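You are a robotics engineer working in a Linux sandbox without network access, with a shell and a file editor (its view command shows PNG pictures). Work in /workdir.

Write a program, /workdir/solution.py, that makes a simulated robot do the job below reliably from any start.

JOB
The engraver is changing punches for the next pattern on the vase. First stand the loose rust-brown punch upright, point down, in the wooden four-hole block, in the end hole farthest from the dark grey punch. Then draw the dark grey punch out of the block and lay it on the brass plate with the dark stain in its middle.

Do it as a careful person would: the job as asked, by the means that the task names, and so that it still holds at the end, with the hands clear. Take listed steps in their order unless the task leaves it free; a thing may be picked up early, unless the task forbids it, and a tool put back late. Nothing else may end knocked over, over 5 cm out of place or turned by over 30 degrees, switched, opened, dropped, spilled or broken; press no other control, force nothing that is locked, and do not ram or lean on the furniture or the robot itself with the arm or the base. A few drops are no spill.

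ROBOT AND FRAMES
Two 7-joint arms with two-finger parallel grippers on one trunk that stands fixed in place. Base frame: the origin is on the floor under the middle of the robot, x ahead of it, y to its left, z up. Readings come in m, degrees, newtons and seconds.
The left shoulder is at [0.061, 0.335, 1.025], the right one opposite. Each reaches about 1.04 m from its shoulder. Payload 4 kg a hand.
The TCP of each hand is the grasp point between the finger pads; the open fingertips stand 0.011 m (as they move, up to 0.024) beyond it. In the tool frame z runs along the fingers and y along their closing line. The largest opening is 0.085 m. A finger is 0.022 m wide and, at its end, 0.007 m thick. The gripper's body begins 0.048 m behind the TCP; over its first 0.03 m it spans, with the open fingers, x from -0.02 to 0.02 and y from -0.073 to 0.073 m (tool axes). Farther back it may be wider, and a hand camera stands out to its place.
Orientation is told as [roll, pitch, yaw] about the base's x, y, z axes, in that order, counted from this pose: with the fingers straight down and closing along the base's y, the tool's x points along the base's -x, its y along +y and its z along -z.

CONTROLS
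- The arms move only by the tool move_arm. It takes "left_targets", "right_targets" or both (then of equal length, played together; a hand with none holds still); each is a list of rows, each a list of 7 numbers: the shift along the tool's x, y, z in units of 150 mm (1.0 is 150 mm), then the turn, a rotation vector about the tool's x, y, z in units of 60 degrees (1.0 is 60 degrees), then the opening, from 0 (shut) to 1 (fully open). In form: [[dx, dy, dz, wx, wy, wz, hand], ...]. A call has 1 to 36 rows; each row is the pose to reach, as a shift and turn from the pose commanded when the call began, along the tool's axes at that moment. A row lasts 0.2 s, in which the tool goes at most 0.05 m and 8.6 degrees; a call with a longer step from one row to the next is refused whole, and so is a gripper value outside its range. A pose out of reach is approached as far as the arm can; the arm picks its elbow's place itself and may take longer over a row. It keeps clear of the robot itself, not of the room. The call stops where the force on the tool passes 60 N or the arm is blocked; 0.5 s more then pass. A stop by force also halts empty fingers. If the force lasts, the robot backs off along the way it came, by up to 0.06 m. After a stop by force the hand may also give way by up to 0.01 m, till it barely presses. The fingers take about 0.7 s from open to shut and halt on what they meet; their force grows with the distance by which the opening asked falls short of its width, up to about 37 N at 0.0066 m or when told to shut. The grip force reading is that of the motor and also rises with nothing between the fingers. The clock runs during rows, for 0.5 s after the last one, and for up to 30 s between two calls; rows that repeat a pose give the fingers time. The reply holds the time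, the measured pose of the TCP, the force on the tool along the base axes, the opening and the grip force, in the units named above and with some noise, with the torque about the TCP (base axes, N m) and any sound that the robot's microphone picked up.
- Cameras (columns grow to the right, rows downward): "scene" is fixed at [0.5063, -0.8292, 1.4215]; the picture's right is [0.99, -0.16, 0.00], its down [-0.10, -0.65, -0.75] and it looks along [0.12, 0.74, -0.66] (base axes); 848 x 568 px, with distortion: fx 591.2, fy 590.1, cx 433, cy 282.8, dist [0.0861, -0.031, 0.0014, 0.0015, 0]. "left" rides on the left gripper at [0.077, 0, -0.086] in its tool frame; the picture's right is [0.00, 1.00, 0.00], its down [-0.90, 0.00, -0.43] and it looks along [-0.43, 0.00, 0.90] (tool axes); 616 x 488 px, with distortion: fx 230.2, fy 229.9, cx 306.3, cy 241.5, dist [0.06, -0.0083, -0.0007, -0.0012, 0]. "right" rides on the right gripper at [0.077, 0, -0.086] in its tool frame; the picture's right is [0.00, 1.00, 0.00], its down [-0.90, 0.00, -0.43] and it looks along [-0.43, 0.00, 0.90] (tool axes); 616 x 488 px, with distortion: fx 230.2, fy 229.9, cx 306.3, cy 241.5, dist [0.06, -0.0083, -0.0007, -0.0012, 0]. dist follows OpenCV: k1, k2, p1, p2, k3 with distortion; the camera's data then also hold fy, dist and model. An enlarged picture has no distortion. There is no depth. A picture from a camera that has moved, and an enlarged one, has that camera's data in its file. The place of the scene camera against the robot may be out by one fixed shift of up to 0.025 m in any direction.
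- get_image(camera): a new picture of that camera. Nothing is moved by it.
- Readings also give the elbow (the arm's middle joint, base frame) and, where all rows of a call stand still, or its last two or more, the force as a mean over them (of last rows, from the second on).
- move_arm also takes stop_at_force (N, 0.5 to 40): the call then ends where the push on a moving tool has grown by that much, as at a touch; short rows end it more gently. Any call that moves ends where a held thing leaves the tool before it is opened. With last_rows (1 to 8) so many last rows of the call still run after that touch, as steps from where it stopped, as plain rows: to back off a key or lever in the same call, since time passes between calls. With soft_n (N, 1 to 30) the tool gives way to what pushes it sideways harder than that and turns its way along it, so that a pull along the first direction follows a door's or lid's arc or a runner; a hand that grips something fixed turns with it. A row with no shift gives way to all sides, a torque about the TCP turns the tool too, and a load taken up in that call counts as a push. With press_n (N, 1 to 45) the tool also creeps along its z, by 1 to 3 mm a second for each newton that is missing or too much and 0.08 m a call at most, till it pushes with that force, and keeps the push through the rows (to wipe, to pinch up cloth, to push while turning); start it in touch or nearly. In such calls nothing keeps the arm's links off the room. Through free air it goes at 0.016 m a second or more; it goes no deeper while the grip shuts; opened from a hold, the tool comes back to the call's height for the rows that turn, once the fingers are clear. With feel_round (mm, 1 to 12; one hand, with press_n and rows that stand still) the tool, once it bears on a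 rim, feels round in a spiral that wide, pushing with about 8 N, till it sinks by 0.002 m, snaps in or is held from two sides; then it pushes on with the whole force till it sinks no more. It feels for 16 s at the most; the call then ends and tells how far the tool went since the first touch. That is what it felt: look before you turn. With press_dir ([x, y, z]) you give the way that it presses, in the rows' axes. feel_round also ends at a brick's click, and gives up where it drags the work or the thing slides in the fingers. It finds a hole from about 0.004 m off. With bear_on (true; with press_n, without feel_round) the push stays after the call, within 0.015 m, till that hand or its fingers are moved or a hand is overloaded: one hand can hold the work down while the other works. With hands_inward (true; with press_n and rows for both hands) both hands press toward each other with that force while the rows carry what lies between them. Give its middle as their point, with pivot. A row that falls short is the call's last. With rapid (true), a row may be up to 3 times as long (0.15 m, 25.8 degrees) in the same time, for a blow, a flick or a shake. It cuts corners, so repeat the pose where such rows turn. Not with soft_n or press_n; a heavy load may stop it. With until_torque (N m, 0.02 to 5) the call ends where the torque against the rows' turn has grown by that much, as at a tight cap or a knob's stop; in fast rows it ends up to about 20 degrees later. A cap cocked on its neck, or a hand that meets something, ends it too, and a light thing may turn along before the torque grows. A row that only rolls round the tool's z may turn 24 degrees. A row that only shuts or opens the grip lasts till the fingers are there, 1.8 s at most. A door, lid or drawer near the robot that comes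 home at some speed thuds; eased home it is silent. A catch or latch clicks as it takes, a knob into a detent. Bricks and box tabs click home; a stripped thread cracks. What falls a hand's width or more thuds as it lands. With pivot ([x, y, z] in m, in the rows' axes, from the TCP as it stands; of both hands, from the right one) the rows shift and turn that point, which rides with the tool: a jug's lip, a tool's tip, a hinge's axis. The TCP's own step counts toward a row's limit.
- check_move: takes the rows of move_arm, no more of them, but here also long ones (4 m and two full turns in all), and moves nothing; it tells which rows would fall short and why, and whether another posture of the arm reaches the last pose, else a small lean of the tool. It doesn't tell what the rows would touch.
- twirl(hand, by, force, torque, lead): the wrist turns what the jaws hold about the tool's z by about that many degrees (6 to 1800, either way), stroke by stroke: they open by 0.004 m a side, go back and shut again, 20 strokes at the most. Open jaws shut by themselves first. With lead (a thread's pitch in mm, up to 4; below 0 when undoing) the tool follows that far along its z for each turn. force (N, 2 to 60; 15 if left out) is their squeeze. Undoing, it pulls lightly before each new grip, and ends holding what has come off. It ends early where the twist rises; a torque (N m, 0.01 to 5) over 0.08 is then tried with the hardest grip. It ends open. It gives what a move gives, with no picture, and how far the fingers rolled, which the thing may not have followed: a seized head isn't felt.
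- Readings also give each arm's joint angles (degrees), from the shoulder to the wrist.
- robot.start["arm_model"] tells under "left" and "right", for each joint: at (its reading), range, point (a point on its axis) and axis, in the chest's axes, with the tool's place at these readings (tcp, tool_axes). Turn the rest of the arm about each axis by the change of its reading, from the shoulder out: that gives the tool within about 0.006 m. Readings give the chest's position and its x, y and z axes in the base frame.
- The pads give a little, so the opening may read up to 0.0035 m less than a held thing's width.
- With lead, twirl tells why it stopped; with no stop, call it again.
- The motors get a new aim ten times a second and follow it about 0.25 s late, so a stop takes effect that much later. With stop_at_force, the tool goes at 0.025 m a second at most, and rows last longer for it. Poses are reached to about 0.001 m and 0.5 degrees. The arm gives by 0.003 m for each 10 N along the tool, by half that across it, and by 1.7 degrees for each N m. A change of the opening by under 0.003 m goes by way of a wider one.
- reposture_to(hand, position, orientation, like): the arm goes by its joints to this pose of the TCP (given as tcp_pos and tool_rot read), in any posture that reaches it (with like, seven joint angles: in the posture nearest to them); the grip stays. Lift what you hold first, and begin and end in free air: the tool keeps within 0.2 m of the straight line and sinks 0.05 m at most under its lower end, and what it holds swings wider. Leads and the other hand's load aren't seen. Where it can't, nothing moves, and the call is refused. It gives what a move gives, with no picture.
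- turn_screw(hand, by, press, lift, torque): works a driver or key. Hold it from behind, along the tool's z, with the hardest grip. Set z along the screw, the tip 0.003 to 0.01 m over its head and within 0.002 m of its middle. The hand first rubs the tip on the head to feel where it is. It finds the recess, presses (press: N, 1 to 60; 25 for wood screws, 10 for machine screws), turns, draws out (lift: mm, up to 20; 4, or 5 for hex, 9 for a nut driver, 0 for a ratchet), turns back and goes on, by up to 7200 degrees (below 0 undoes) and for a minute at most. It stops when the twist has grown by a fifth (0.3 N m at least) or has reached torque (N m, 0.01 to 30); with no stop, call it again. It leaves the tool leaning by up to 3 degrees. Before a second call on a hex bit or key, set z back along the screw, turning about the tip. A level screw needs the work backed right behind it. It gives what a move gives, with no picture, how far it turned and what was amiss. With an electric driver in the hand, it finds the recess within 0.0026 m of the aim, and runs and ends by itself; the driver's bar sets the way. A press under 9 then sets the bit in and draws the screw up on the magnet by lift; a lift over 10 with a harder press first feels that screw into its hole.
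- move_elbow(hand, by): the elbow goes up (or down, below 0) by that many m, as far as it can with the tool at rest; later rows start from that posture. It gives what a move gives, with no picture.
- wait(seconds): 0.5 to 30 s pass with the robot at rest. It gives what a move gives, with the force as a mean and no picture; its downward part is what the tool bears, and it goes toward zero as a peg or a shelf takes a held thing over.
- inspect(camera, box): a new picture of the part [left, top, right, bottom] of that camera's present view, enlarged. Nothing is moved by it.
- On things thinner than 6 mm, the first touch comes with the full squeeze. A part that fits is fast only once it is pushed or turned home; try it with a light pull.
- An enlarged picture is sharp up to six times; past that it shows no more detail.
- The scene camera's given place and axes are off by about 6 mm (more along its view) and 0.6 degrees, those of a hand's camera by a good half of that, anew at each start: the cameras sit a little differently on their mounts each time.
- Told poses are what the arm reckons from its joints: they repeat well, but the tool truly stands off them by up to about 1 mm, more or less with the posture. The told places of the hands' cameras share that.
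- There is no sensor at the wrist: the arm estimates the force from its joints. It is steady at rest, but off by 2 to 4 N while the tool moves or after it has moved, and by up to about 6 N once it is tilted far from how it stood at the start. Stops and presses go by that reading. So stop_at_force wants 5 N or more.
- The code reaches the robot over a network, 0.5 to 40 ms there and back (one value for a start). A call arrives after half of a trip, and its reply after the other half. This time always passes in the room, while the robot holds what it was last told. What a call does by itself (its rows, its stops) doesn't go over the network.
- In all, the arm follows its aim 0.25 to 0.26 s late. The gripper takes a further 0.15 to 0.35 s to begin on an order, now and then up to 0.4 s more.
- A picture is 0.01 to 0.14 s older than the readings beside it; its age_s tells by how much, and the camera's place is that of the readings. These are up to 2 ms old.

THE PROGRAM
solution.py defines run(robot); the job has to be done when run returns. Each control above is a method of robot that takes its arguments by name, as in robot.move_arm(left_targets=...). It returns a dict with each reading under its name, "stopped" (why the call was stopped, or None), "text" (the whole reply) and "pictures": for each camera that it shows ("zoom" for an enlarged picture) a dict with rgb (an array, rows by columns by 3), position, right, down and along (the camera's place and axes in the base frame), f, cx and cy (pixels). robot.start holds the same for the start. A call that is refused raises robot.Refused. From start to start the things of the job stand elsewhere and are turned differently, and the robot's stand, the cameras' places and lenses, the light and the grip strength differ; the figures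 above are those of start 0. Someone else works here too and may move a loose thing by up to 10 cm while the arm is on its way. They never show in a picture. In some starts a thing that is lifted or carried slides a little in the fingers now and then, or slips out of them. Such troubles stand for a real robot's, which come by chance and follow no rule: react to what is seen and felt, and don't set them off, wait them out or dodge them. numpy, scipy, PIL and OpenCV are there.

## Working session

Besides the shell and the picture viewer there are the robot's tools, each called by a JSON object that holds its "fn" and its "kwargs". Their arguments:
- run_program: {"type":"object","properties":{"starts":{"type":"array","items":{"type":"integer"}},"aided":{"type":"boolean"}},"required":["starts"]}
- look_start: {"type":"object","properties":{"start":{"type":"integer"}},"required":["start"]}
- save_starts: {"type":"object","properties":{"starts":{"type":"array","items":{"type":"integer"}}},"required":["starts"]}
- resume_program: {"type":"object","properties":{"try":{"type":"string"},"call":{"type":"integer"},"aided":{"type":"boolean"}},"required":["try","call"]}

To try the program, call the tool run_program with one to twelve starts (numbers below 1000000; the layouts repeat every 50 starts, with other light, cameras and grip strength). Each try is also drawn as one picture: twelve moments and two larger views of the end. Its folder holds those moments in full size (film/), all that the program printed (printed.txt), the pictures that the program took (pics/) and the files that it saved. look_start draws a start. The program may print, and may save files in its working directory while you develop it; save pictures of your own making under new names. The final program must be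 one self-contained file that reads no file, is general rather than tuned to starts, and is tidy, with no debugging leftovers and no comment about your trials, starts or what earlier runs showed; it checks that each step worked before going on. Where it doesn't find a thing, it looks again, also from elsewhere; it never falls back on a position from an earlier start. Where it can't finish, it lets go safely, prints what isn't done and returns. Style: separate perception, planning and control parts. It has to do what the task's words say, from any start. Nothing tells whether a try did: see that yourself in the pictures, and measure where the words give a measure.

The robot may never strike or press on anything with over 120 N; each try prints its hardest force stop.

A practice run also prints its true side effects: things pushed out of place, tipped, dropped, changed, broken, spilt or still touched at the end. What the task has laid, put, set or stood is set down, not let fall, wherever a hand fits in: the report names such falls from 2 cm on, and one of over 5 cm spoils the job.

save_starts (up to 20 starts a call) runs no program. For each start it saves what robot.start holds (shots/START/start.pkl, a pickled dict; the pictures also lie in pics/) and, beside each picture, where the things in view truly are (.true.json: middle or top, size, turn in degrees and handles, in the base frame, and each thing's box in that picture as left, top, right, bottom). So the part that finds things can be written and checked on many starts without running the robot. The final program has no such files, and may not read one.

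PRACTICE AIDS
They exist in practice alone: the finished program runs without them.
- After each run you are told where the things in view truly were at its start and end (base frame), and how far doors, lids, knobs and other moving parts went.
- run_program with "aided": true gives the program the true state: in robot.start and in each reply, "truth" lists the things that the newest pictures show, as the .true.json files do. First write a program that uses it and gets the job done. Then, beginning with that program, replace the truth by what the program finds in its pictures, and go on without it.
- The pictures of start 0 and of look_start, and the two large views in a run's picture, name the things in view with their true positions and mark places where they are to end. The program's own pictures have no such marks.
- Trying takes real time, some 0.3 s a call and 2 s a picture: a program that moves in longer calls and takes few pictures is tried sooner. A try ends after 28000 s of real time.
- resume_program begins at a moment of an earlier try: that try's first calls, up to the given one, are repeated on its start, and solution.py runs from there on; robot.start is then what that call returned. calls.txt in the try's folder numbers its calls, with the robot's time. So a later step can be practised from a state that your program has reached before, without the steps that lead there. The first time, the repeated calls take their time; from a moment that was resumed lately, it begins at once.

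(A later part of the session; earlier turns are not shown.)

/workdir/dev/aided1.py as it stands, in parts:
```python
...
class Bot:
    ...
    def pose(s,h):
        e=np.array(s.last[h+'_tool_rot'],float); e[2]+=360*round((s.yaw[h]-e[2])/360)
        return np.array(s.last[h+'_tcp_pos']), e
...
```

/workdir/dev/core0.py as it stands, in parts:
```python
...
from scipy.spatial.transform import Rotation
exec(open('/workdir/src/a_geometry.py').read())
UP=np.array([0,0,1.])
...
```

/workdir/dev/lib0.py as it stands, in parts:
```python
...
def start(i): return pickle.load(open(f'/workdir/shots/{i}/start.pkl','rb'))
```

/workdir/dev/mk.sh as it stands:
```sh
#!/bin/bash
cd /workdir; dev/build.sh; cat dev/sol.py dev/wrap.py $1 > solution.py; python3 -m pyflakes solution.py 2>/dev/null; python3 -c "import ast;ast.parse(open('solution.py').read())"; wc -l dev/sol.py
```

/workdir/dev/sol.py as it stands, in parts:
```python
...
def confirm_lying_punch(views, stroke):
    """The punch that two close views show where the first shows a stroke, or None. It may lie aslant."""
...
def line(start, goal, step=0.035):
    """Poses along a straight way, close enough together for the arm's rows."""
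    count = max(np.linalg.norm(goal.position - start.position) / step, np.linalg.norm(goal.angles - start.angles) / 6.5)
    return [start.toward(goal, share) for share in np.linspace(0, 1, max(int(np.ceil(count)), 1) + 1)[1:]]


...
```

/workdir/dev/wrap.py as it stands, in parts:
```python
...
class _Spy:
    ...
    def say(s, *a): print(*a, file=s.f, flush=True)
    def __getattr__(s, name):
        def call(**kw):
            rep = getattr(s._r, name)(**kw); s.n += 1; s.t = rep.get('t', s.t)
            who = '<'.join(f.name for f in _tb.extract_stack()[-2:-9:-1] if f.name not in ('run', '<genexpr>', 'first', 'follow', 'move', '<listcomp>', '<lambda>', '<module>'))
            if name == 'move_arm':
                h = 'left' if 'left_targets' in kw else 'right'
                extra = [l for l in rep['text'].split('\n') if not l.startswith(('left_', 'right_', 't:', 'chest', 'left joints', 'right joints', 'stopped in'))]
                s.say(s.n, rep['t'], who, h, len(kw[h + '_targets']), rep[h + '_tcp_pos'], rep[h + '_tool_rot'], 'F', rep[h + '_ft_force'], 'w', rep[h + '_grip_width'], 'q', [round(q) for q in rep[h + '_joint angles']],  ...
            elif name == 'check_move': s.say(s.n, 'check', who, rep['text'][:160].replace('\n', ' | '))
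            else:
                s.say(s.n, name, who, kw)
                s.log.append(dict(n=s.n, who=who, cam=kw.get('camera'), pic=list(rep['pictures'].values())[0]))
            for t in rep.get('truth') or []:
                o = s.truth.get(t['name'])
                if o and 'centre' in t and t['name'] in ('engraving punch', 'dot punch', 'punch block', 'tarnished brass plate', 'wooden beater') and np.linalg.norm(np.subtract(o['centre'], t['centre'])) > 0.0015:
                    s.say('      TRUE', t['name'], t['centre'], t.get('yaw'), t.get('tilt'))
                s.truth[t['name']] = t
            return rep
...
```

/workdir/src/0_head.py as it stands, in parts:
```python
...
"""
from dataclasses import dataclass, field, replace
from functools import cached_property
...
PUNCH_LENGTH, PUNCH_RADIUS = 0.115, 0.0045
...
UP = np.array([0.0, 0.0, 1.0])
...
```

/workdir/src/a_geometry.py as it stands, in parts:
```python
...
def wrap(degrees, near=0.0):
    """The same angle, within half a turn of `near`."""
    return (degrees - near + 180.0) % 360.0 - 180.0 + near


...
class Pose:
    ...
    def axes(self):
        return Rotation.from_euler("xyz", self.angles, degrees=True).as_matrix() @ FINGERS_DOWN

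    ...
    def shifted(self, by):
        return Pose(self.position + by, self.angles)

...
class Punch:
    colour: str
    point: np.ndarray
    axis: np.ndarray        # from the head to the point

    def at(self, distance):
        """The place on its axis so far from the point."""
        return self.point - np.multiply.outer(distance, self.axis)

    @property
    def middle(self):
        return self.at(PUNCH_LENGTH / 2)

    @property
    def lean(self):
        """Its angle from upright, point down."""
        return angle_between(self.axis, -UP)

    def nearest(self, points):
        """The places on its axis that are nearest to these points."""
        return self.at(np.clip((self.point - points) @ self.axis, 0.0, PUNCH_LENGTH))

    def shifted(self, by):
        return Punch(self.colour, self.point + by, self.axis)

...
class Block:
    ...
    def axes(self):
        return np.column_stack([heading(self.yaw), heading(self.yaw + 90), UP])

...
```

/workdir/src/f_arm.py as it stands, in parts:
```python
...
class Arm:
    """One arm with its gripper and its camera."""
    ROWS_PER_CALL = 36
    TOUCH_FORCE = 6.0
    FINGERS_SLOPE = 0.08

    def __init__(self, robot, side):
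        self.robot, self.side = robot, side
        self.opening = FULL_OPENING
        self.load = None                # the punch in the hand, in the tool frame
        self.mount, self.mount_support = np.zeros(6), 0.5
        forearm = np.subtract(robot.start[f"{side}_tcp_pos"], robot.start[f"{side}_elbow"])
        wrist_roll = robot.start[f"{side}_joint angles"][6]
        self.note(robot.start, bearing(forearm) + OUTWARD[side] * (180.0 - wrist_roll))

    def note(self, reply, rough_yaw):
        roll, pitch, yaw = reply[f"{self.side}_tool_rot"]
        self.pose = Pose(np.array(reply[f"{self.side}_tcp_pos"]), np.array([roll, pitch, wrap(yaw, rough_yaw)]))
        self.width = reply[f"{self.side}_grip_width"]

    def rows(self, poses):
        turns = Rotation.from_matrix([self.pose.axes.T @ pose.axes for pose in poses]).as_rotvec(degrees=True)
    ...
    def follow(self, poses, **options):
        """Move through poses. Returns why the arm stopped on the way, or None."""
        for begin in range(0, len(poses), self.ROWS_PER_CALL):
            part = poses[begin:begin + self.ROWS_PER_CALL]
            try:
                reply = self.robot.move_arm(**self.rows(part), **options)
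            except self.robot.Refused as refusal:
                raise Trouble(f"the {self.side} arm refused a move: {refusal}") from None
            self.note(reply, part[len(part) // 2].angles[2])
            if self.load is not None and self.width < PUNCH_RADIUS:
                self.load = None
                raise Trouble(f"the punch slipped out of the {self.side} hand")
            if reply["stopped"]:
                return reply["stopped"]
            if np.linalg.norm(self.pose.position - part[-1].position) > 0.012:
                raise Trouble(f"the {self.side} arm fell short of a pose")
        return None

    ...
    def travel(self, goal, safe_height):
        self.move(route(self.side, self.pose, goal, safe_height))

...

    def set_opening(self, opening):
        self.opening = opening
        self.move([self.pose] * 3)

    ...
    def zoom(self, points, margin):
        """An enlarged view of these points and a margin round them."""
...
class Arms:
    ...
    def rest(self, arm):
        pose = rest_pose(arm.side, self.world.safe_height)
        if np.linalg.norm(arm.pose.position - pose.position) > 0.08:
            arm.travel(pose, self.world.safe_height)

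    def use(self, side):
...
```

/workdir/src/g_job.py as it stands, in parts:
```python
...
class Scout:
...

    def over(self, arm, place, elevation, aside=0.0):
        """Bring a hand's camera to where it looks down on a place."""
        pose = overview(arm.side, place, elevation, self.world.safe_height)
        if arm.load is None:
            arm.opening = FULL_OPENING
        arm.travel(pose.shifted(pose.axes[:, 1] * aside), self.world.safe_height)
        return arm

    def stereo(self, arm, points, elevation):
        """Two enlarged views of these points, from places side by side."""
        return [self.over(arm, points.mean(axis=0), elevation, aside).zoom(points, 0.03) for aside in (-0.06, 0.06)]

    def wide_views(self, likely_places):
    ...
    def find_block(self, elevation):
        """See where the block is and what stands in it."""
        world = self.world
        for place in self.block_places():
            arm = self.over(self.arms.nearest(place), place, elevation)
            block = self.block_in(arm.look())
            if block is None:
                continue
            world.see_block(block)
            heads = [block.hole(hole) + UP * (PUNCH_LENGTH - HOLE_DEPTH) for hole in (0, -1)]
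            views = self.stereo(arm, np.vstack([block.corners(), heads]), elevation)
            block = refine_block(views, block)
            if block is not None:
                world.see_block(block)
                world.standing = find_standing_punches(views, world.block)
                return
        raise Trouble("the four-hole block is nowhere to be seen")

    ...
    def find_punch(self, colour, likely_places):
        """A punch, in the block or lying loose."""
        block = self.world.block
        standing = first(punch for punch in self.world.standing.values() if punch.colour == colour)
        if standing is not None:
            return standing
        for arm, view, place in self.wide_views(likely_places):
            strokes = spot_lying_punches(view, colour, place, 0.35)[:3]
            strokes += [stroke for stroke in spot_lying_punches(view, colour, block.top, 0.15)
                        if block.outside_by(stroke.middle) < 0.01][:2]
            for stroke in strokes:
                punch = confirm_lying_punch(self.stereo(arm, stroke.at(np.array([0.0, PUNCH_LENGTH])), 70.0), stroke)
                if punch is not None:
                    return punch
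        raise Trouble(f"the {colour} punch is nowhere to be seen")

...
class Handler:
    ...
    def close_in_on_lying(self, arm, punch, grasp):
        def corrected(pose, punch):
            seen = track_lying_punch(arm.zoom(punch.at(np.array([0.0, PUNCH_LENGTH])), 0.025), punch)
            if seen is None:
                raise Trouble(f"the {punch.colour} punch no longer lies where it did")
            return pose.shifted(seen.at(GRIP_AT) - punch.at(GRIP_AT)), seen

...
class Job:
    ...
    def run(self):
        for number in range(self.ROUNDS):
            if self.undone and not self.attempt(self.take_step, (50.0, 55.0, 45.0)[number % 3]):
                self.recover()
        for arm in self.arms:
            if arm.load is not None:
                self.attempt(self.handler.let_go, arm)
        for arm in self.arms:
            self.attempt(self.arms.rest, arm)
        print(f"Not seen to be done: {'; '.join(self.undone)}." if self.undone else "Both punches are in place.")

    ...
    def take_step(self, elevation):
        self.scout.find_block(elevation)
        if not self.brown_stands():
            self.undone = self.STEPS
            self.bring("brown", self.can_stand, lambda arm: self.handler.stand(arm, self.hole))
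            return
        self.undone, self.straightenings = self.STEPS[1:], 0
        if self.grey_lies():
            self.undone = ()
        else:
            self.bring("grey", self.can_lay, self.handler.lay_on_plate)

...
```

{"fn": "run_program", "kwargs": {"starts": [50,101,152,203,254,305,356,407,458,509,560,611], "aided": true}}

```text
start 50: the program ran to its end; ended at 134 s after 83 calls; force stops 0; side effects: none; picture: runs/010_start50/film.png
truly, at the start (base frame, m): engraving punch middle [0.671, 0.207, 0.724], turned -91.0 degrees; punch block hole top [0.7, -0.11, 0.732], turned -90.0 degrees; dot punch middle [0.704, 0.01, 0.789], turned -90.0 degrees; tarnished brass plate middle [0.643, -0.369, 0.73], turned -128.0 degrees; wooden beater middle [0.72, 0.37, 0.736], turned 0.0 degrees; punch block middle [0.7, -0.05, 0.746], turned -90.0 degrees
truly, at the end (base frame, m): engraving punch middle [0.704, -0.109, 0.789], turned -169.0 degrees; punch block hole top [0.7, -0.11, 0.732], turned -90.0 degrees; dot punch middle [0.642, -0.37, 0.728], turned 165.0 degrees; tarnished brass plate middle [0.643, -0.369, 0.73], turned -128.0 degrees; wooden beater middle [0.72, 0.37, 0.736], turned 0.0 degrees
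Both punches are in place.
calls 83 time 133.6

start 101: the program ran to its end; ended at 132 s after 84 calls; force stops 0; side effects: none; picture: runs/010_start101/film.png
truly, at the start (base frame, m): engraving punch middle [0.671, 0.257, 0.724], turned -91.0 degrees; punch block hole top [0.7, -0.06, 0.732], turned -90.0 degrees; dot punch middle [0.704, 0.06, 0.789], turned -90.0 degrees; tarnished brass plate middle [0.724, -0.265, 0.73], turned 88.0 degrees; wooden beater middle [0.72, 0.42, 0.736], turned 0.0 degrees; punch block middle [0.7, 0.0, 0.746], turned -90.0 degrees
truly, at the end (base frame, m): engraving punch middle [0.703, -0.059, 0.789], turned -168.0 degrees; punch block hole top [0.7, -0.06, 0.732], turned -90.0 degrees; dot punch middle [0.725, -0.266, 0.728], turned 165.0 degrees; tarnished brass plate middle [0.724, -0.265, 0.73], turned 88.0 degrees; wooden beater middle [0.72, 0.42, 0.736], turned 0.0 degrees
Both punches are in place.
calls 84 time 132.0

start 152: the program ran to its end; ended at 132 s after 84 calls; force stops 0; side effects: none; picture: runs/010_start152/film.png
truly, at the start (base frame, m): engraving punch middle [0.671, 0.257, 0.724], turned -91.0 degrees; punch block hole top [0.7, -0.06, 0.732], turned -90.0 degrees; dot punch middle [0.704, 0.06, 0.789], turned -90.0 degrees; tarnished brass plate middle [0.678, -0.33, 0.73], turned 54.0 degrees; punch block middle [0.7, 0.0, 0.746], turned -90.0 degrees; wooden beater middle [0.72, 0.42, 0.736], turned 0.0 degrees; empty sachet middle [0.862, 0.203, 0.721], its own corners [[0.862, 0.241, 0.722], [0.855, 0.16, 0.721], [0.899, 0.211, 0.72], [0.899, 0.211, 0.72]], 100% lying open
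truly, at the end (base frame, m): engraving punch middle [0.704, -0.059, 0.789], turned -168.0 degrees; punch block hole top [0.7, -0.06, 0.732], turned -90.0 degrees; dot punch middle [0.678, -0.331, 0.728], turned 165.0 degrees; tarnished brass plate middle [0.678, -0.33, 0.73], turned 54.0 degrees; wooden beater middle [0.72, 0.42, 0.736], turned 0.0 degrees
Both punches are in place.
calls 84 time 131.8

start 203: the program ran to its end; ended at 138 s after 91 calls; force stops 0; side effects: none; picture: runs/010_start203/film.png
truly, at the start (base frame, m): engraving punch middle [0.721, 0.257, 0.724], turned -91.0 degrees; punch block hole top [0.75, -0.06, 0.732], turned -90.0 degrees; dot punch middle [0.754, 0.06, 0.789], turned -90.0 degrees; tarnished brass plate middle [0.69, -0.379, 0.73], turned -23.0 degrees; punch block middle [0.75, 0.0, 0.746], turned -90.0 degrees
truly, at the end (base frame, m): engraving punch middle [0.753, -0.059, 0.789], turned -168.0 degrees; punch block hole top [0.75, -0.06, 0.732], turned -90.0 degrees; dot punch middle [0.69, -0.379, 0.728], turned 165.0 degrees; tarnished brass plate middle [0.69, -0.379, 0.73], turned -23.0 degrees; wooden beater middle [0.77, 0.42, 0.736], turned 0.0 degrees
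Both punches are in place.
calls 91 time 138.1

start 254: the program ran to its end; ended at 133 s after 83 calls; force stops 0; side effects: none; picture: runs/010_start254/film.png
truly, at the start (base frame, m): engraving punch middle [0.671, 0.207, 0.724], turned -91.0 degrees; punch block hole top [0.7, -0.11, 0.732], turned -90.0 degrees; dot punch middle [0.704, 0.01, 0.789], turned -90.0 degrees; tarnished brass plate middle [0.631, -0.407, 0.73], turned 167.0 degrees; punch block middle [0.7, -0.05, 0.746], turned -90.0 degrees; wooden beater middle [0.72, 0.37, 0.736], turned 0.0 degrees; empty sachet middle [0.862, 0.153, 0.721], its own corners [[0.862, 0.191, 0.722], [0.855, 0.11, 0.721], [0.899, 0.161, 0.72], [0.899, 0.161, 0.72]], 100% lying open
truly, at the end (base frame, m): engraving punch middle [0.703, -0.109, 0.789], turned -168.0 degrees; punch block hole top [0.7, -0.11, 0.732], turned -90.0 degrees; dot punch middle [0.63, -0.408, 0.728], turned 166.0 degrees; tarnished brass plate middle [0.631, -0.407, 0.73], turned 167.0 degrees; wooden beater middle [0.72, 0.37, 0.736], turned 0.0 degrees
Both punches are in place.
calls 83 time 132.5

start 305: the program ran to its end; ended at 139 s after 83 calls; force stops 0; side effects: none; picture: runs/010_start305/film.png
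truly, at the start (base frame, m): engraving punch middle [0.671, 0.207, 0.724], turned -91.0 degrees; punch block hole top [0.7, -0.11, 0.732], turned -90.0 degrees; dot punch middle [0.704, 0.01, 0.789], turned -90.0 degrees; tarnished brass plate middle [0.622, -0.43, 0.73], turned -101.0 degrees; punch block middle [0.7, -0.05, 0.746], turned -90.0 degrees; wooden beater middle [0.72, 0.37, 0.736], turned 0.0 degrees; empty sachet middle [0.862, 0.153, 0.721], its own corners [[0.862, 0.191, 0.722], [0.855, 0.11, 0.721], [0.899, 0.161, 0.72], [0.899, 0.161, 0.72]], 100% lying open
truly, at the end (base frame, m): engraving punch middle [0.703, -0.109, 0.789], turned -168.0 degrees; punch block hole top [0.7, -0.11, 0.732], turned -90.0 degrees; dot punch middle [0.621, -0.431, 0.728], turned 165.0 degrees; tarnished brass plate middle [0.622, -0.43, 0.73], turned -101.0 degrees; wooden beater middle [0.72, 0.37, 0.736], turned 0.0 degrees
Both punches are in place.
calls 83 time 138.9

start 356: the program ran to its end; ended at 205 s after 120 calls; force stops 0; side effects: none; picture: runs/010_start356/film.png
truly, at the start (base frame, m): engraving punch middle [0.671, 0.257, 0.724], turned -91.0 degrees; punch block hole top [0.7, -0.06, 0.732], turned -90.0 degrees; dot punch middle [0.704, 0.06, 0.789], turned -90.0 degrees; tarnished brass plate middle [0.644, -0.329, 0.73], turned -128.0 degrees; punch block middle [0.7, 0.0, 0.746], turned -90.0 degrees
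truly, at the end (base frame, m): engraving punch middle [0.703, -0.06, 0.789], turned -171.0 degrees; punch block hole top [0.7, -0.06, 0.732], turned -90.0 degrees; dot punch middle [0.643, -0.329, 0.728], turned 29.0 degrees; tarnished brass plate middle [0.644, -0.329, 0.73], turned -128.0 degrees; wooden beater middle [0.72, 0.42, 0.736], turned 0.0 degrees
Both punches are in place.
calls 120 time 204.5

start 407: the program ran to its end; ended at 139 s after 91 calls; force stops 0; side effects: none; picture: runs/010_start407/film.png
truly, at the start (base frame, m): engraving punch middle [0.721, 0.207, 0.724], turned -91.0 degrees; punch block hole top [0.75, -0.11, 0.732], turned -90.0 degrees; dot punch middle [0.754, 0.01, 0.789], turned -90.0 degrees; tarnished brass plate middle [0.772, -0.321, 0.73], turned 48.0 degrees; punch block middle [0.75, -0.05, 0.746], turned -90.0 degrees; wooden beater middle [0.77, 0.37, 0.736], turned 0.0 degrees
truly, at the end (base frame, m): engraving punch middle [0.753, -0.109, 0.789], turned -168.0 degrees; punch block hole top [0.75, -0.11, 0.732], turned -90.0 degrees; dot punch middle [0.772, -0.322, 0.728], turned 150.0 degrees; tarnished brass plate middle [0.772, -0.321, 0.73], turned 48.0 degrees; wooden beater middle [0.77, 0.37, 0.736], turned 0.0 degrees
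Both punches are in place.
calls 91 time 139.5

start 458: the program ran to its end; ended at 141 s after 87 calls; force stops 0; side effects: none; picture: runs/010_start458/film.png
truly, at the start (base frame, m): engraving punch middle [0.721, 0.307, 0.724], turned -91.0 degrees; punch block hole top [0.75, -0.01, 0.732], turned -90.0 degrees; dot punch middle [0.754, 0.11, 0.789], turned -90.0 degrees; tarnished brass plate middle [0.684, -0.286, 0.73], turned -25.0 degrees; punch block middle [0.75, 0.05, 0.746], turned -90.0 degrees; wooden beater middle [0.77, 0.47, 0.736], turned 0.0 degrees
truly, at the end (base frame, m): engraving punch middle [0.753, -0.009, 0.789], turned -168.0 degrees; punch block hole top [0.75, -0.01, 0.732], turned -90.0 degrees; dot punch middle [0.684, -0.286, 0.729], turned 30.0 degrees; tarnished brass plate middle [0.684, -0.286, 0.73], turned -25.0 degrees; wooden beater middle [0.77, 0.47, 0.736], turned 0.0 degrees
Both punches are in place.
calls 87 time 140.7

start 509: the program ran to its end; ended at 152 s after 92 calls; force stops 0; side effects: none; picture: runs/010_start509/film.png
truly, at the start (base frame, m): engraving punch middle [0.771, 0.307, 0.724], turned -91.0 degrees; punch block hole top [0.8, -0.01, 0.732], turned -90.0 degrees; dot punch middle [0.804, 0.11, 0.789], turned -90.0 degrees; tarnished brass plate middle [0.774, -0.397, 0.73], turned -1.0 degrees
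truly, at the end (base frame, m): engraving punch middle [0.803, -0.01, 0.789], turned -168.0 degrees; punch block hole top [0.8, -0.01, 0.732], turned -90.0 degrees; dot punch middle [0.772, -0.398, 0.728], turned 135.0 degrees; tarnished brass plate middle [0.774, -0.397, 0.73], turned -1.0 degrees; wooden beater middle [0.82, 0.47, 0.736], turned 0.0 degrees
Trouble: the left arm refused a move: row 1 steps farther than a row can; nothing moved.
Both punches are in place.
calls 91 time 151.6

start 560: the program ran to its end; ended at 142 s after 87 calls; force stops 0; side effects: none; picture: runs/010_start560/film.png
truly, at the start (base frame, m): engraving punch middle [0.771, 0.257, 0.724], turned -91.0 degrees; punch block hole top [0.8, -0.06, 0.732], turned -90.0 degrees; dot punch middle [0.804, 0.06, 0.789], turned -90.0 degrees; tarnished brass plate middle [0.779, -0.33, 0.73], turned 153.0 degrees; punch block middle [0.8, 0.0, 0.746], turned -90.0 degrees
truly, at the end (base frame, m): engraving punch middle [0.803, -0.06, 0.789], turned -168.0 degrees; punch block hole top [0.8, -0.06, 0.732], turned -90.0 degrees; dot punch middle [0.778, -0.33, 0.729], turned 150.0 degrees; tarnished brass plate middle [0.779, -0.33, 0.73], turned 153.0 degrees; wooden beater middle [0.82, 0.42, 0.736], turned 0.0 degrees
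Both punches are in place.
calls 87 time 142.0

start 611: the program ran to its end; ended at 136 s after 83 calls; force stops 0; side effects: none; picture: runs/010_start611/film.png
truly, at the start (base frame, m): engraving punch middle [0.671, 0.207, 0.724], turned -91.0 degrees; punch block hole top [0.7, -0.11, 0.732], turned -90.0 degrees; dot punch middle [0.704, 0.01, 0.789], turned -90.0 degrees; tarnished brass plate middle [0.688, -0.36, 0.73], turned 172.0 degrees; punch block middle [0.7, -0.05, 0.746], turned -90.0 degrees
truly, at the end (base frame, m): engraving punch middle [0.703, -0.11, 0.789], turned -168.0 degrees; punch block hole top [0.7, -0.11, 0.732], turned -90.0 degrees; dot punch middle [0.687, -0.362, 0.728], turned 166.0 degrees; tarnished brass plate middle [0.688, -0.36, 0.73], turned 172.0 degrees; wooden beater middle [0.72, 0.37, 0.736], turned 0.0 degrees
Both punches are in place.
calls 83 time 136.3
```

```bash
cd /workdir; grep -n -B8 -A6 PRINT runs/010_start509/trace.txt | cut -c1-250 | head -40; echo; grep -E "TRUE|find_standing|find_held|stand<" runs/010_start356/trace.txt | cut -c1-250 | head -70
```

```text
1-1 get_image scene<block_places<find_block<take_step<attempt {'camera': 'scene'}
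2-     spot_blocks ['block [0.803, 0.0565, 0.7447] -89.8']
3-2 3.2 travel<rest<use<nearest<find_block right 13 [0.4796, -0.4804, 1.0447] [0.0, -0.1, -70.1] F [-1.2, 0.6, 1.3] w 0.0852 q [-43, 23, -35, 82, 13, 79, 118] e [0.17, -0.44, 1.41]  
4-3 11.3 travel<over<find_block<take_step<attempt left 36 [0.5719, 0.2141, 1.033] [-0.5, -25.5, 137.4] F [0.1, 1.2, -0.4] w 0.0852 q [25, 52, 22, 34, -3, 117, 34] e [0.36, 0.2, 1.28]  ['left hand out of reach, approached as far as the arm can: row 36
5:PRINT Trouble: the left arm refused a move: row 1 steps farther than a row can; nothing moved.
6-4 12.1 slide<attempt<recover left 1 [0.5719, 0.2139, 1.0326] [-0.5, -25.6, 137.5] F [0.7, 0.5, -0.6] w 0.0852 q [25, 52, 22, 34, -3, 117, 34] e [0.37, 0.2, 1.28]  
7-5 12.8 slide<attempt<recover right 1 [0.4797, -0.4801, 1.0448] [0.0, -0.2, -70.1] F [0.4, -1.7, 1.7] w 0.0852 q [-43, 23, -35, 82, 13, 79, 118] e [0.17, -0.44, 1.41]  
8-6 get_image scene<block_places<find_block<take_step<attempt {'camera': 'scene'}
9-     spot_blocks ['block [0.8029, 0.0566, 0.7446] -89.8']
10-7 17.6 travel<over<find_block<take_step<attempt left 21 [0.7303, 0.0308, 1.0153] [-0.2, -34.7, 19.5] F [-0.6, 0.0, -1.0] w 0.0852 q [39, 47, 10, 52, 23, 62, 120] e [0.3, 0.14, 1.31]  
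11-8 get_image look<find_block<take_step<attempt {'camera': 'left'}
--
140-87 145.7 travel<over<stereo<find_punch<grey_lies right 5 [0.7213, -0.4302, 0.9799] [0.1, -20.3, -44.6] F [-1.8, 0.2, 1.1] w 0.0852 q [-26, 54, -61, 60, 64, 80, 110] e [0.36, -0.48, 1.28]  
141-88 inspect zoom<stereo<find_punch<grey_lies<take_step<attempt {'camera': 'right', 'box': [282, 79, 417, 185]}
142-89 147.6 travel<over<stereo<find_punch<grey_lies right 7 [0.8033, -0.3457, 0.9804] [0.0, -20.0, -44.8] F [-0.5, 0.1, 1.8] w 0.0852 q [-4, 64, -55, 26, 66, 90, 120] e [0.43, -0.37, 1.21]  
143-90 inspect zoom<stereo<find_punch<grey_lies<take_step<attempt {'camera': 'right', 'box': [192, 81, 326, 187]}
144-     track_lying_punch grey mid [0.7751, -0.3962, 0.7243] pt [0.8155, -0.3552, 0.7243] ax [0.702, 0.712, -0.0] lean 90.0
145-     track_lying_punch grey mid [0.7676, -0.4038, 0.7244] pt [0.7272, -0.4448, 0.7243] ax [-0.701, -0.713, -0.002] lean 89.9
146-     confirm_lying_punch grey mid [0.7725, -0.3958, 0.7296] pt [0.8131, -0.3551, 0.7296] ax [0.706, 0.708, 0.0] lean 90.0
147-91 151.6 travel<rest<attempt right 15 [0.4792, -0.4797, 0.9991] [0.0, 0.0, -69.9] F [0.4, 0.2, 2.1] w 0.0852 q [-61, 40, -74, 88, 38, 81, 95] e [0.18, -0.57, 1.35]  
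148:PRINT Both punches are in place.

     find_standing_punches {0: 'grey mid [0.705, 0.0583, 0.7905] pt [0.7013, 0.0582, 0.7331] ax [-0.064, -0.001, -0.998] lean 3.7'}
      TRUE engraving punch [0.67, 0.257, 0.784] -90.0 89
     find_held_punch brown mid [0.6698, 0.2559, 0.7841] pt [0.6688, 0.1984, 0.7847] ax [-0.018, -1.0, 0.01] lean 90.6
30 45.9 travel<hover<stand<bring left 27 [0.6831, -0.0663, 0.9225] [-0.4, -58.2, 12.4] F [-0.1, -2.2, -1.6] w 0.0094 q [56, 52, 9, 76, 71, 46, 66] e [0.25, 0.06, 1.28]  
      TRUE engraving punch [0.704, -0.061, 0.901] -168.0 1
31 49.2 travel<stand<bring<take_step right 14 [0.6419, -0.3231, 0.8865] [0.1, 55.1, -102.4] F [-2.0, -1.3, -1.1] w 0.0853 q [-51, 69, -58, 75, -2, 57, 96] e [0.3, -0.64, 1.18]  
32 inspect zoom<watch_load<aim_at_hole<stand<bring<take_step {'camera': 'right', 'box': [152, 0, 446, 232]}
33 get_image look<watch_load<aim_at_hole<stand<bring<take_step {'camera': 'left'}
34 inspect zoom<watch_load<aim_at_hole<stand<bring<take_step {'camera': 'left', 'box': [165, 119, 451, 346]}
     find_held_punch brown mid [0.7058, -0.062, 0.9017] pt [0.7048, -0.0623, 0.8442] ax [-0.016, -0.005, -1.0] lean 1.0
35 52.6 ease<aim_at_hole<stand<bring left 12 [0.6817, -0.0659, 0.8659] [0.4, -57.5, 11.7] F [-0.8, -1.2, -0.4] w 0.0094 q [56, 58, 11, 77, 73, 43, 60] e [0.26, 0.04, 1.25]  
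      TRUE engraving punch [0.703, -0.06, 0.844] -168.0 2
36 inspect zoom<watch_load<aim_at_hole<stand<bring<take_step {'camera': 'right', 'box': [204, 55, 393, 204]}
37 get_image look<watch_load<aim_at_hole<stand<bring<take_step {'camera': 'left'}
38 inspect zoom<watch_load<aim_at_hole<stand<bring<take_step {'camera': 'left', 'box': [166, 123, 447, 346]}
     find_held_punch brown mid [0.7041, -0.0617, 0.8451] pt [0.7021, -0.0619, 0.7877] ax [-0.035, -0.004, -0.999] lean 2.0
39 53.8 ease<aim_at_hole<stand<bring left 1 [0.6804, -0.0662, 0.8665] [1.2, -57.4, 11.1] F [-0.9, -2.7, -2.2] w 0.0094 q [56, 58, 10, 76, 73, 44, 60] e [0.26, 0.04, 1.25]  
      TRUE engraving punch [0.701, -0.061, 0.845] -168.0 2
40 inspect zoom<watch_load<aim_at_hole<stand<bring<take_step {'camera': 'right', 'box': [203, 53, 393, 204]}
41 get_image look<watch_load<aim_at_hole<stand<bring<take_step {'camera': 'left'}
42 inspect zoom<watch_load<aim_at_hole<stand<bring<take_step {'camera': 'left', 'box': [166, 124, 447, 347]}
     find_held_punch brown mid [0.7029, -0.0617, 0.8454] pt [0.7004, -0.0614, 0.7879] ax [-0.042, 0.005, -0.999] lean 2.4
43 61.3 touch_down<stand<bring<take_step<attempt left 36 [0.6806, -0.0667, 0.8109] [1.1, -57.5, 11.3] F [0.1, -2.4, -1.1] w 0.0094 q [57, 64, 12, 76, 76, 42, 54] e [0.27, 0.02, 1.21] stopped in row 33 (left hand): the force on the tool changed by as 
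      TRUE engraving punch [0.701, -0.061, 0.789] -168.0 3
44 63.0 set_opening<release<stand<bring left 3 [0.6806, -0.0666, 0.8109] [1.0, -57.4, 11.3] F [-0.2, -2.3, -2.1] w 0.0364 q [57, 64, 12, 76, 76, 42, 54] e [0.27, 0.02, 1.21]  
      TRUE engraving punch [0.706, -0.058, 0.788] -179.0 13
45 64.7 slide<stand<bring<take_step left 6 [0.6308, -0.0773, 0.843] [0.9, -57.4, 11.3] F [-0.2, -2.2, -1.0] w 0.0364 q [62, 58, 11, 82, 74, 45, 52] e [0.23, 0.02, 1.25]  
     find_standing_punches {0: 'grey mid [0.7045, 0.0578, 0.7904] pt [0.7008, 0.0576, 0.7331] ax [-0.066, -0.004, -0.998] lean 3.8', 3: 'brown mid [0.7067, -0.0598, 0.7892] pt [0.6942, -0.0629, 0.7332] ax [-0.216, -0.053, -0.975] lean 12.9'}
      TRUE engraving punch [0.706, -0.058, 0.849] -179.0 13
     find_held_punch brown mid [0.706, -0.0584, 0.8474] pt [0.6932, -0.0618, 0.7914] ax [-0.223, -0.058, -0.973] lean 13.3
64 103.7 travel<hover<stand<bring left 8 [0.6854, -0.0642, 0.9201] [1.4, -58.2, 10.6] F [-1.5, -2.9, -1.9] w 0.0097 q [57, 53, 12, 76, 68, 44, 68] e [0.25, 0.05, 1.28]  
      TRUE engraving punch [0.703, -0.06, 0.899] -179.0 2
65 107.0 travel<stand<bring<take_step right 14 [0.6326, -0.3209, 0.8836] [-0.7, 54.8, -104.7] F [-2.2, -1.3, -0.4] w 0.0853 q [-48, 63, -46, 79, -18, 56, 106] e [0.3, -0.61, 1.22]  
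66 inspect zoom<watch_load<aim_at_hole<stand<bring<take_step {'camera': 'right', 'box': [151, 0, 448, 235]}
67 get_image look<watch_load<aim_at_hole<stand<bring<take_step {'camera': 'left'}
68 inspect zoom<watch_load<aim_at_hole<stand<bring<take_step {'camera': 'left', 'box': [162, 117, 454, 348]}
     find_held_punch brown mid [0.7039, -0.0605, 0.8972] pt [0.7015, -0.0608, 0.8397] ax [-0.043, -0.004, -0.999] lean 2.5
69 110.2 ease<aim_at_hole<stand<bring left 11 [0.6848, -0.0653, 0.8648] [1.7, -59.1, 10.3] F [-1.1, -2.0, -0.2] w 0.0097 q [59, 59, 16, 77, 71, 41, 59] e [0.25, 0.02, 1.24]  
      TRUE engraving punch [0.702, -0.061, 0.844] -178.0 1
70 inspect zoom<watch_load<aim_at_hole<stand<bring<take_step {'camera': 'right', 'box': [203, 52, 395, 203]}
71 get_image look<watch_load<aim_at_hole<stand<bring<take_step {'camera': 'left'}
72 inspect zoom<watch_load<aim_at_hole<stand<bring<take_step {'camera': 'left', 'box': [163, 116, 452, 345]}
     find_held_punch brown mid [0.7036, -0.0612, 0.8428] pt [0.7017, -0.0616, 0.7853] ax [-0.033, -0.008, -0.999] lean 2.0
73 117.6 touch_down<stand<bring<take_step<attempt left 36 [0.6846, -0.066, 0.8102] [1.6, -59.1, 10.4] F [-1.1, -1.8, 0.3] w 0.0094 q [60, 65, 18, 76, 74, 39, 53] e [0.26, 0.0, 1.2] stopped in row 32 (left hand): the force on the tool changed by as mu
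      TRUE engraving punch [0.703, -0.061, 0.789] -171.0 2
74 119.2 set_opening<release<stand<bring left 3 [0.6846, -0.066, 0.8102] [1.6, -59.1, 10.4] F [-1.1, -1.5, -0.7] w 0.0364 q [60, 65, 18, 76, 74, 39, 53] e [0.26, 0.0, 1.2]  
75 121.1 slide<stand<bring<take_step left 7 [0.6337, -0.0766, 0.8409] [1.6, -59.0, 10.4] F [0.8, -2.1, -1.4] w 0.0364 q [65, 60, 17, 82, 73, 42, 52] e [0.22, 0.0, 1.24]  
     find_standing_punches {0: 'grey mid [0.7041, 0.0584, 0.7907] pt [0.6993, 0.0583, 0.7334] ax [-0.082, -0.002, -0.997] lean 4.7', 3: 'brown mid [0.7032, -0.0614, 0.7908] pt [0.7008, -0.0615, 0.7334] ax [-0.042, -0.003, -0.999] lean 2.4'}
      TRUE dot punch [0.704, 0.06, 0.85] -90.0 4
     find_held_punch grey mid [0.7028, 0.059, 0.8494] pt [0.6978, 0.0583, 0.7921] ax [-0.087, -0.014, -0.996] lean 5.1
      TRUE dot punch [0.643, -0.328, 0.763] 29.0 88
     find_held_punch grey mid [0.6422, -0.3293, 0.7633] pt [0.6706, -0.3793, 0.7633] ax [0.495, -0.869, 0.0] lean 90.0
      TRUE dot punch [0.644, -0.329, 0.731] 29.0 89
      TRUE dot punch [0.643, -0.329, 0.728] 29.0 89
     find_standing_punches {3: 'brown mid [0.7037, -0.0619, 0.7905] pt [0.7014, -0.0621, 0.733] ax [-0.041, -0.004, -0.999] lean 2.4'}
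```

```bash
cd /workdir; python3 - <<'P'
import pickle,glob,numpy as np
for k in range(20):
    s=pickle.load(open(f'shots/{k}/start.pkl','rb'))
    print(k,*[ (np.round(s[h+'_tcp_pos'],2).tolist(), round(s[h+'_tool_rot'][2]), [round(q) for q in s[h+'_joint angles']]) for h in ('left','right')])
m=s['arm_model']['left']; print([j['range'] for j in (m['joints'] if 'joints' in m else m.values()) if isinstance(j,dict) and 'range' in j])
P
sed -n 4p runs/010_start509/trace.txt
```

```text
0 ([0.53, 0.12, 0.97], 0, [6, 35, -31, 78, 18, 72, 142]) ([0.46, -0.29, 1.02], 0, [-44, 39, -86, 93, 40, 85, 135])
1 ([0.43, 0.16, 1.05], 0, [-1, 17, -35, 88, 10, 78, 146]) ([0.5, -0.21, 0.99], 0, [-16, 31, -49, 87, 24, 73, 144])
2 ([0.51, 0.19, 0.97], 0, [-11, 33, -46, 86, 24, 71, 142]) ([0.5, -0.21, 1.01], 0, [-18, 31, -55, 84, 26, 78, 142])
3 ([0.52, 0.16, 1.02], 0, [4, 28, -27, 76, 13, 78, 149]) ([0.49, -0.23, 0.98], 0, [-20, 29, -49, 91, 23, 70, 146])
4 ([0.43, 0.15, 1.05], 0, [-2, 18, -37, 87, 11, 78, 144]) ([0.48, -0.26, 1.06], 0, [-34, 34, -76, 84, 33, 87, 139])
5 ([0.45, 0.09, 1.04], 0, [12, 24, -30, 80, 12, 79, 138]) ([0.5, -0.22, 0.98], 0, [-22, 35, -60, 90, 31, 73, 138])
6 ([0.32, 0.56, 1.05], 0, [-36, 6, 7, 99, -1, 75, -136]) ([0.48, -0.25, 1.02], 0, [-24, 27, -54, 88, 22, 76, 148])
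7 ([0.5, 0.21, 1.03], 0, [-10, 26, -39, 82, 16, 77, 151]) ([0.54, -0.32, 0.98], 0, [-33, 40, -62, 83, 35, 78, 150])
8 ([0.51, 0.2, 1.03], 0, [-8, 27, -39, 81, 17, 78, 149]) ([0.44, -0.12, 1.07], 0, [2, 22, -40, 81, 14, 82, 139])
9 ([0.4, 0.66, 1.01], 0, [-40, 24, 6, 83, -2, 73, -134]) ([0.48, -0.25, 1.07], 0, [-30, 32, -72, 81, 30, 88, 141])
10 ([0.48, 0.24, 1.02], 0, [-15, 23, -38, 88, 14, 74, 155]) ([0.53, -0.29, 0.97], 0, [-32, 41, -66, 86, 38, 77, 143])
11 ([0.51, 0.18, 0.97], 0, [-11, 34, -48, 85, 26, 72, 140]) ([0.48, -0.26, 1.02], 0, [-35, 38, -79, 89, 37, 84, 135])
12 ([0.52, 0.15, 0.98], 0, [-4, 35, -43, 81, 24, 74, 140]) ([0.48, -0.25, 1.06], 0, [-32, 34, -74, 83, 32, 87, 139])
13 ([0.42, 0.19, 1.07], 0, [-26, 22, -66, 89, 20, 83, 138]) ([0.44, -0.13, 1.06], 0, [1, 21, -38, 83, 13, 81, 141])
14 ([0.53, 0.14, 1.03], 0, [6, 30, -28, 72, 14, 81, 147]) ([0.47, -0.27, 1.01], 0, [-38, 40, -82, 92, 40, 83, 133])
15 ([0.58, 0.26, 0.96], 0, [-17, 41, -47, 76, 29, 76, 151]) ([0.5, -0.29, 1.02], 0, [-33, 31, -61, 87, 28, 78, 150])
16 ([0.49, 0.23, 1.06], 0, [-17, 25, -47, 80, 18, 83, 151]) ([0.51, -0.18, 0.97], 0, [-10, 34, -46, 85, 25, 72, 141])
17 ([0.48, 0.25, 1.02], 0, [-28, 29, -60, 89, 26, 77, 145]) ([0.52, -0.17, 1.04], 0, [-8, 31, -45, 76, 22, 82, 143])
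18 ([0.52, 0.25, 0.97], 0, [-19, 32, -47, 88, 24, 71, 149]) ([0.5, -0.23, 1.06], 0, [-24, 31, -64, 79, 28, 86, 142])
19 ([0.43, 0.16, 1.06], 0, [-2, 17, -37, 86, 10, 80, 145]) ([0.54, -0.33, 0.98], 0, [-34, 39, -63, 84, 35, 78, 150])
[]
3 11.3 travel<over<find_block<take_step<attempt left 36 [0.5719, 0.2141, 1.033] [-0.5, -25.5, 137.4] F [0.1, 1.2, -0.4] w 0.0852 q [25, 52, 22, 34, -3, 117, 34] e [0.36, 0.2, 1.28]  ['left hand out of reach, approached as far as the arm can: row 36 (row 36: joint 6 at its end (1 is at the shoulder); short by 0.005 m and 2.0 degrees)']
```

```bash
cd /workdir; python3 - <<'P'
def sub(p, pairs):
    s=open(p).read()
    for a,b in pairs:
        assert s.count(a)==1,(p,a,s.count(a))
        s=s.replace(a,b)
    open(p,'w').write(s)
sub('src/f_arm.py',[
('''    FINGERS_SLOPE = 0.08
''','''    FINGERS_SLOPE = 0.08
    RESTING_JOINTS = [-45.0, 25.0, -35.0, 88.0, 15.0, 72.0, 115.0]
'''),
('''        self.width = reply[f"{self.side}_grip_width"]
''','''        self.width = reply[f"{self.side}_grip_width"]
        self.joints = np.array(reply[f"{self.side}_joint angles"])
'''),
('''        for begin in range(0, len(poses), self.ROWS_PER_CALL):
            part = poses[begin:begin + self.ROWS_PER_CALL]
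''','''        while poses:
            poses = line(self.pose, poses[0])[:-1] + poses
            part, poses = poses[:self.ROWS_PER_CALL], poses[self.ROWS_PER_CALL:]
'''),
('''    def set_opening(self, opening):
''','''    def relax(self):
        """At the resting place: take the usual posture again, if the elbow has wandered from it."""
        if self.load is None and np.max(np.abs(self.joints - self.RESTING_JOINTS)) > 20.0:
            with suppress(self.robot.Refused):
                self.note(self.robot.reposture_to(hand=self.side, position=self.pose.position.tolist(),
                                                  orientation=wrap(self.pose.angles).tolist(),
                                                  like=self.RESTING_JOINTS), self.pose.angles[2])

    def set_opening(self, opening):
'''),
('''        if np.linalg.norm(arm.pose.position - pose.position) > 0.08:
            arm.travel(pose, self.world.safe_height)
''','''        if np.linalg.norm(arm.pose.position - pose.position) > 0.08 or abs(arm.pose.angles[2] - pose.angles[2]) > 10.0:
            arm.travel(pose, self.world.safe_height)
            arm.relax()
'''),
])
sub('src/0_head.py',[('from dataclasses','from contextlib import suppress\nfrom dataclasses')])
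sub('src/g_job.py',[
('elevation, aside=0.0):','elevation, shift=0.0):'),
('pose.shifted(pose.axes[:, 1] * aside)','pose.shifted(shift)'),
('''    def stereo(self, arm, points, elevation):
        """Two enlarged views of these points, from places side by side."""
        return [self.over(arm, points.mean(axis=0), elevation, aside).zoom(points, 0.03) for aside in (-0.06, 0.06)]
''','''    def stereo(self, arm, points, elevation, across):
        """Two enlarged views of these points, from places that lie apart in the direction `across`."""
        return [self.over(arm, points.mean(axis=0), elevation, across * aside).zoom(points, 0.03)
                for aside in (-0.06, 0.06)]
'''),
('heads]), elevation)','heads]), elevation, arm.pose.axes[:, 1])'),
('''                punch = confirm_lying_punch(self.stereo(arm, stroke.at(np.array([0.0, PUNCH_LENGTH])), 70.0), stroke)
''','''                punch = confirm_lying_punch(self.stereo(arm, stroke.ends, 70.0, np.cross(UP, stroke.axis)), stroke)
'''),
('arm.zoom(punch.at(np.array([0.0, PUNCH_LENGTH])), 0.025)','arm.zoom(punch.ends, 0.025)'),
('''        self.scout.find_block(elevation)
''','''        for arm in self.arms:
            self.arms.rest(arm)
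        self.scout.find_block(elevation)
'''),
])
sub('src/a_geometry.py',[('''    @property
    def lean(self):''','''    @property
    def ends(self):
        return self.at(np.array([0.0, PUNCH_LENGTH]))

    @property
    def lean(self):''')])
sub('dev/wrap.py',[("            elif name == 'check_move'","            elif name == 'reposture_to':\n                h = kw['hand']; s.say(s.n, rep['t'], 'REPOSTURE', who, h, rep[h + '_tcp_pos'], rep[h + '_tool_rot'], [round(q) for q in rep[h + '_joint angles']], rep['stopped'])\n            elif name == 'check_move'")])
P
dev/mk.sh
```

```text
1446 dev/sol.py
```

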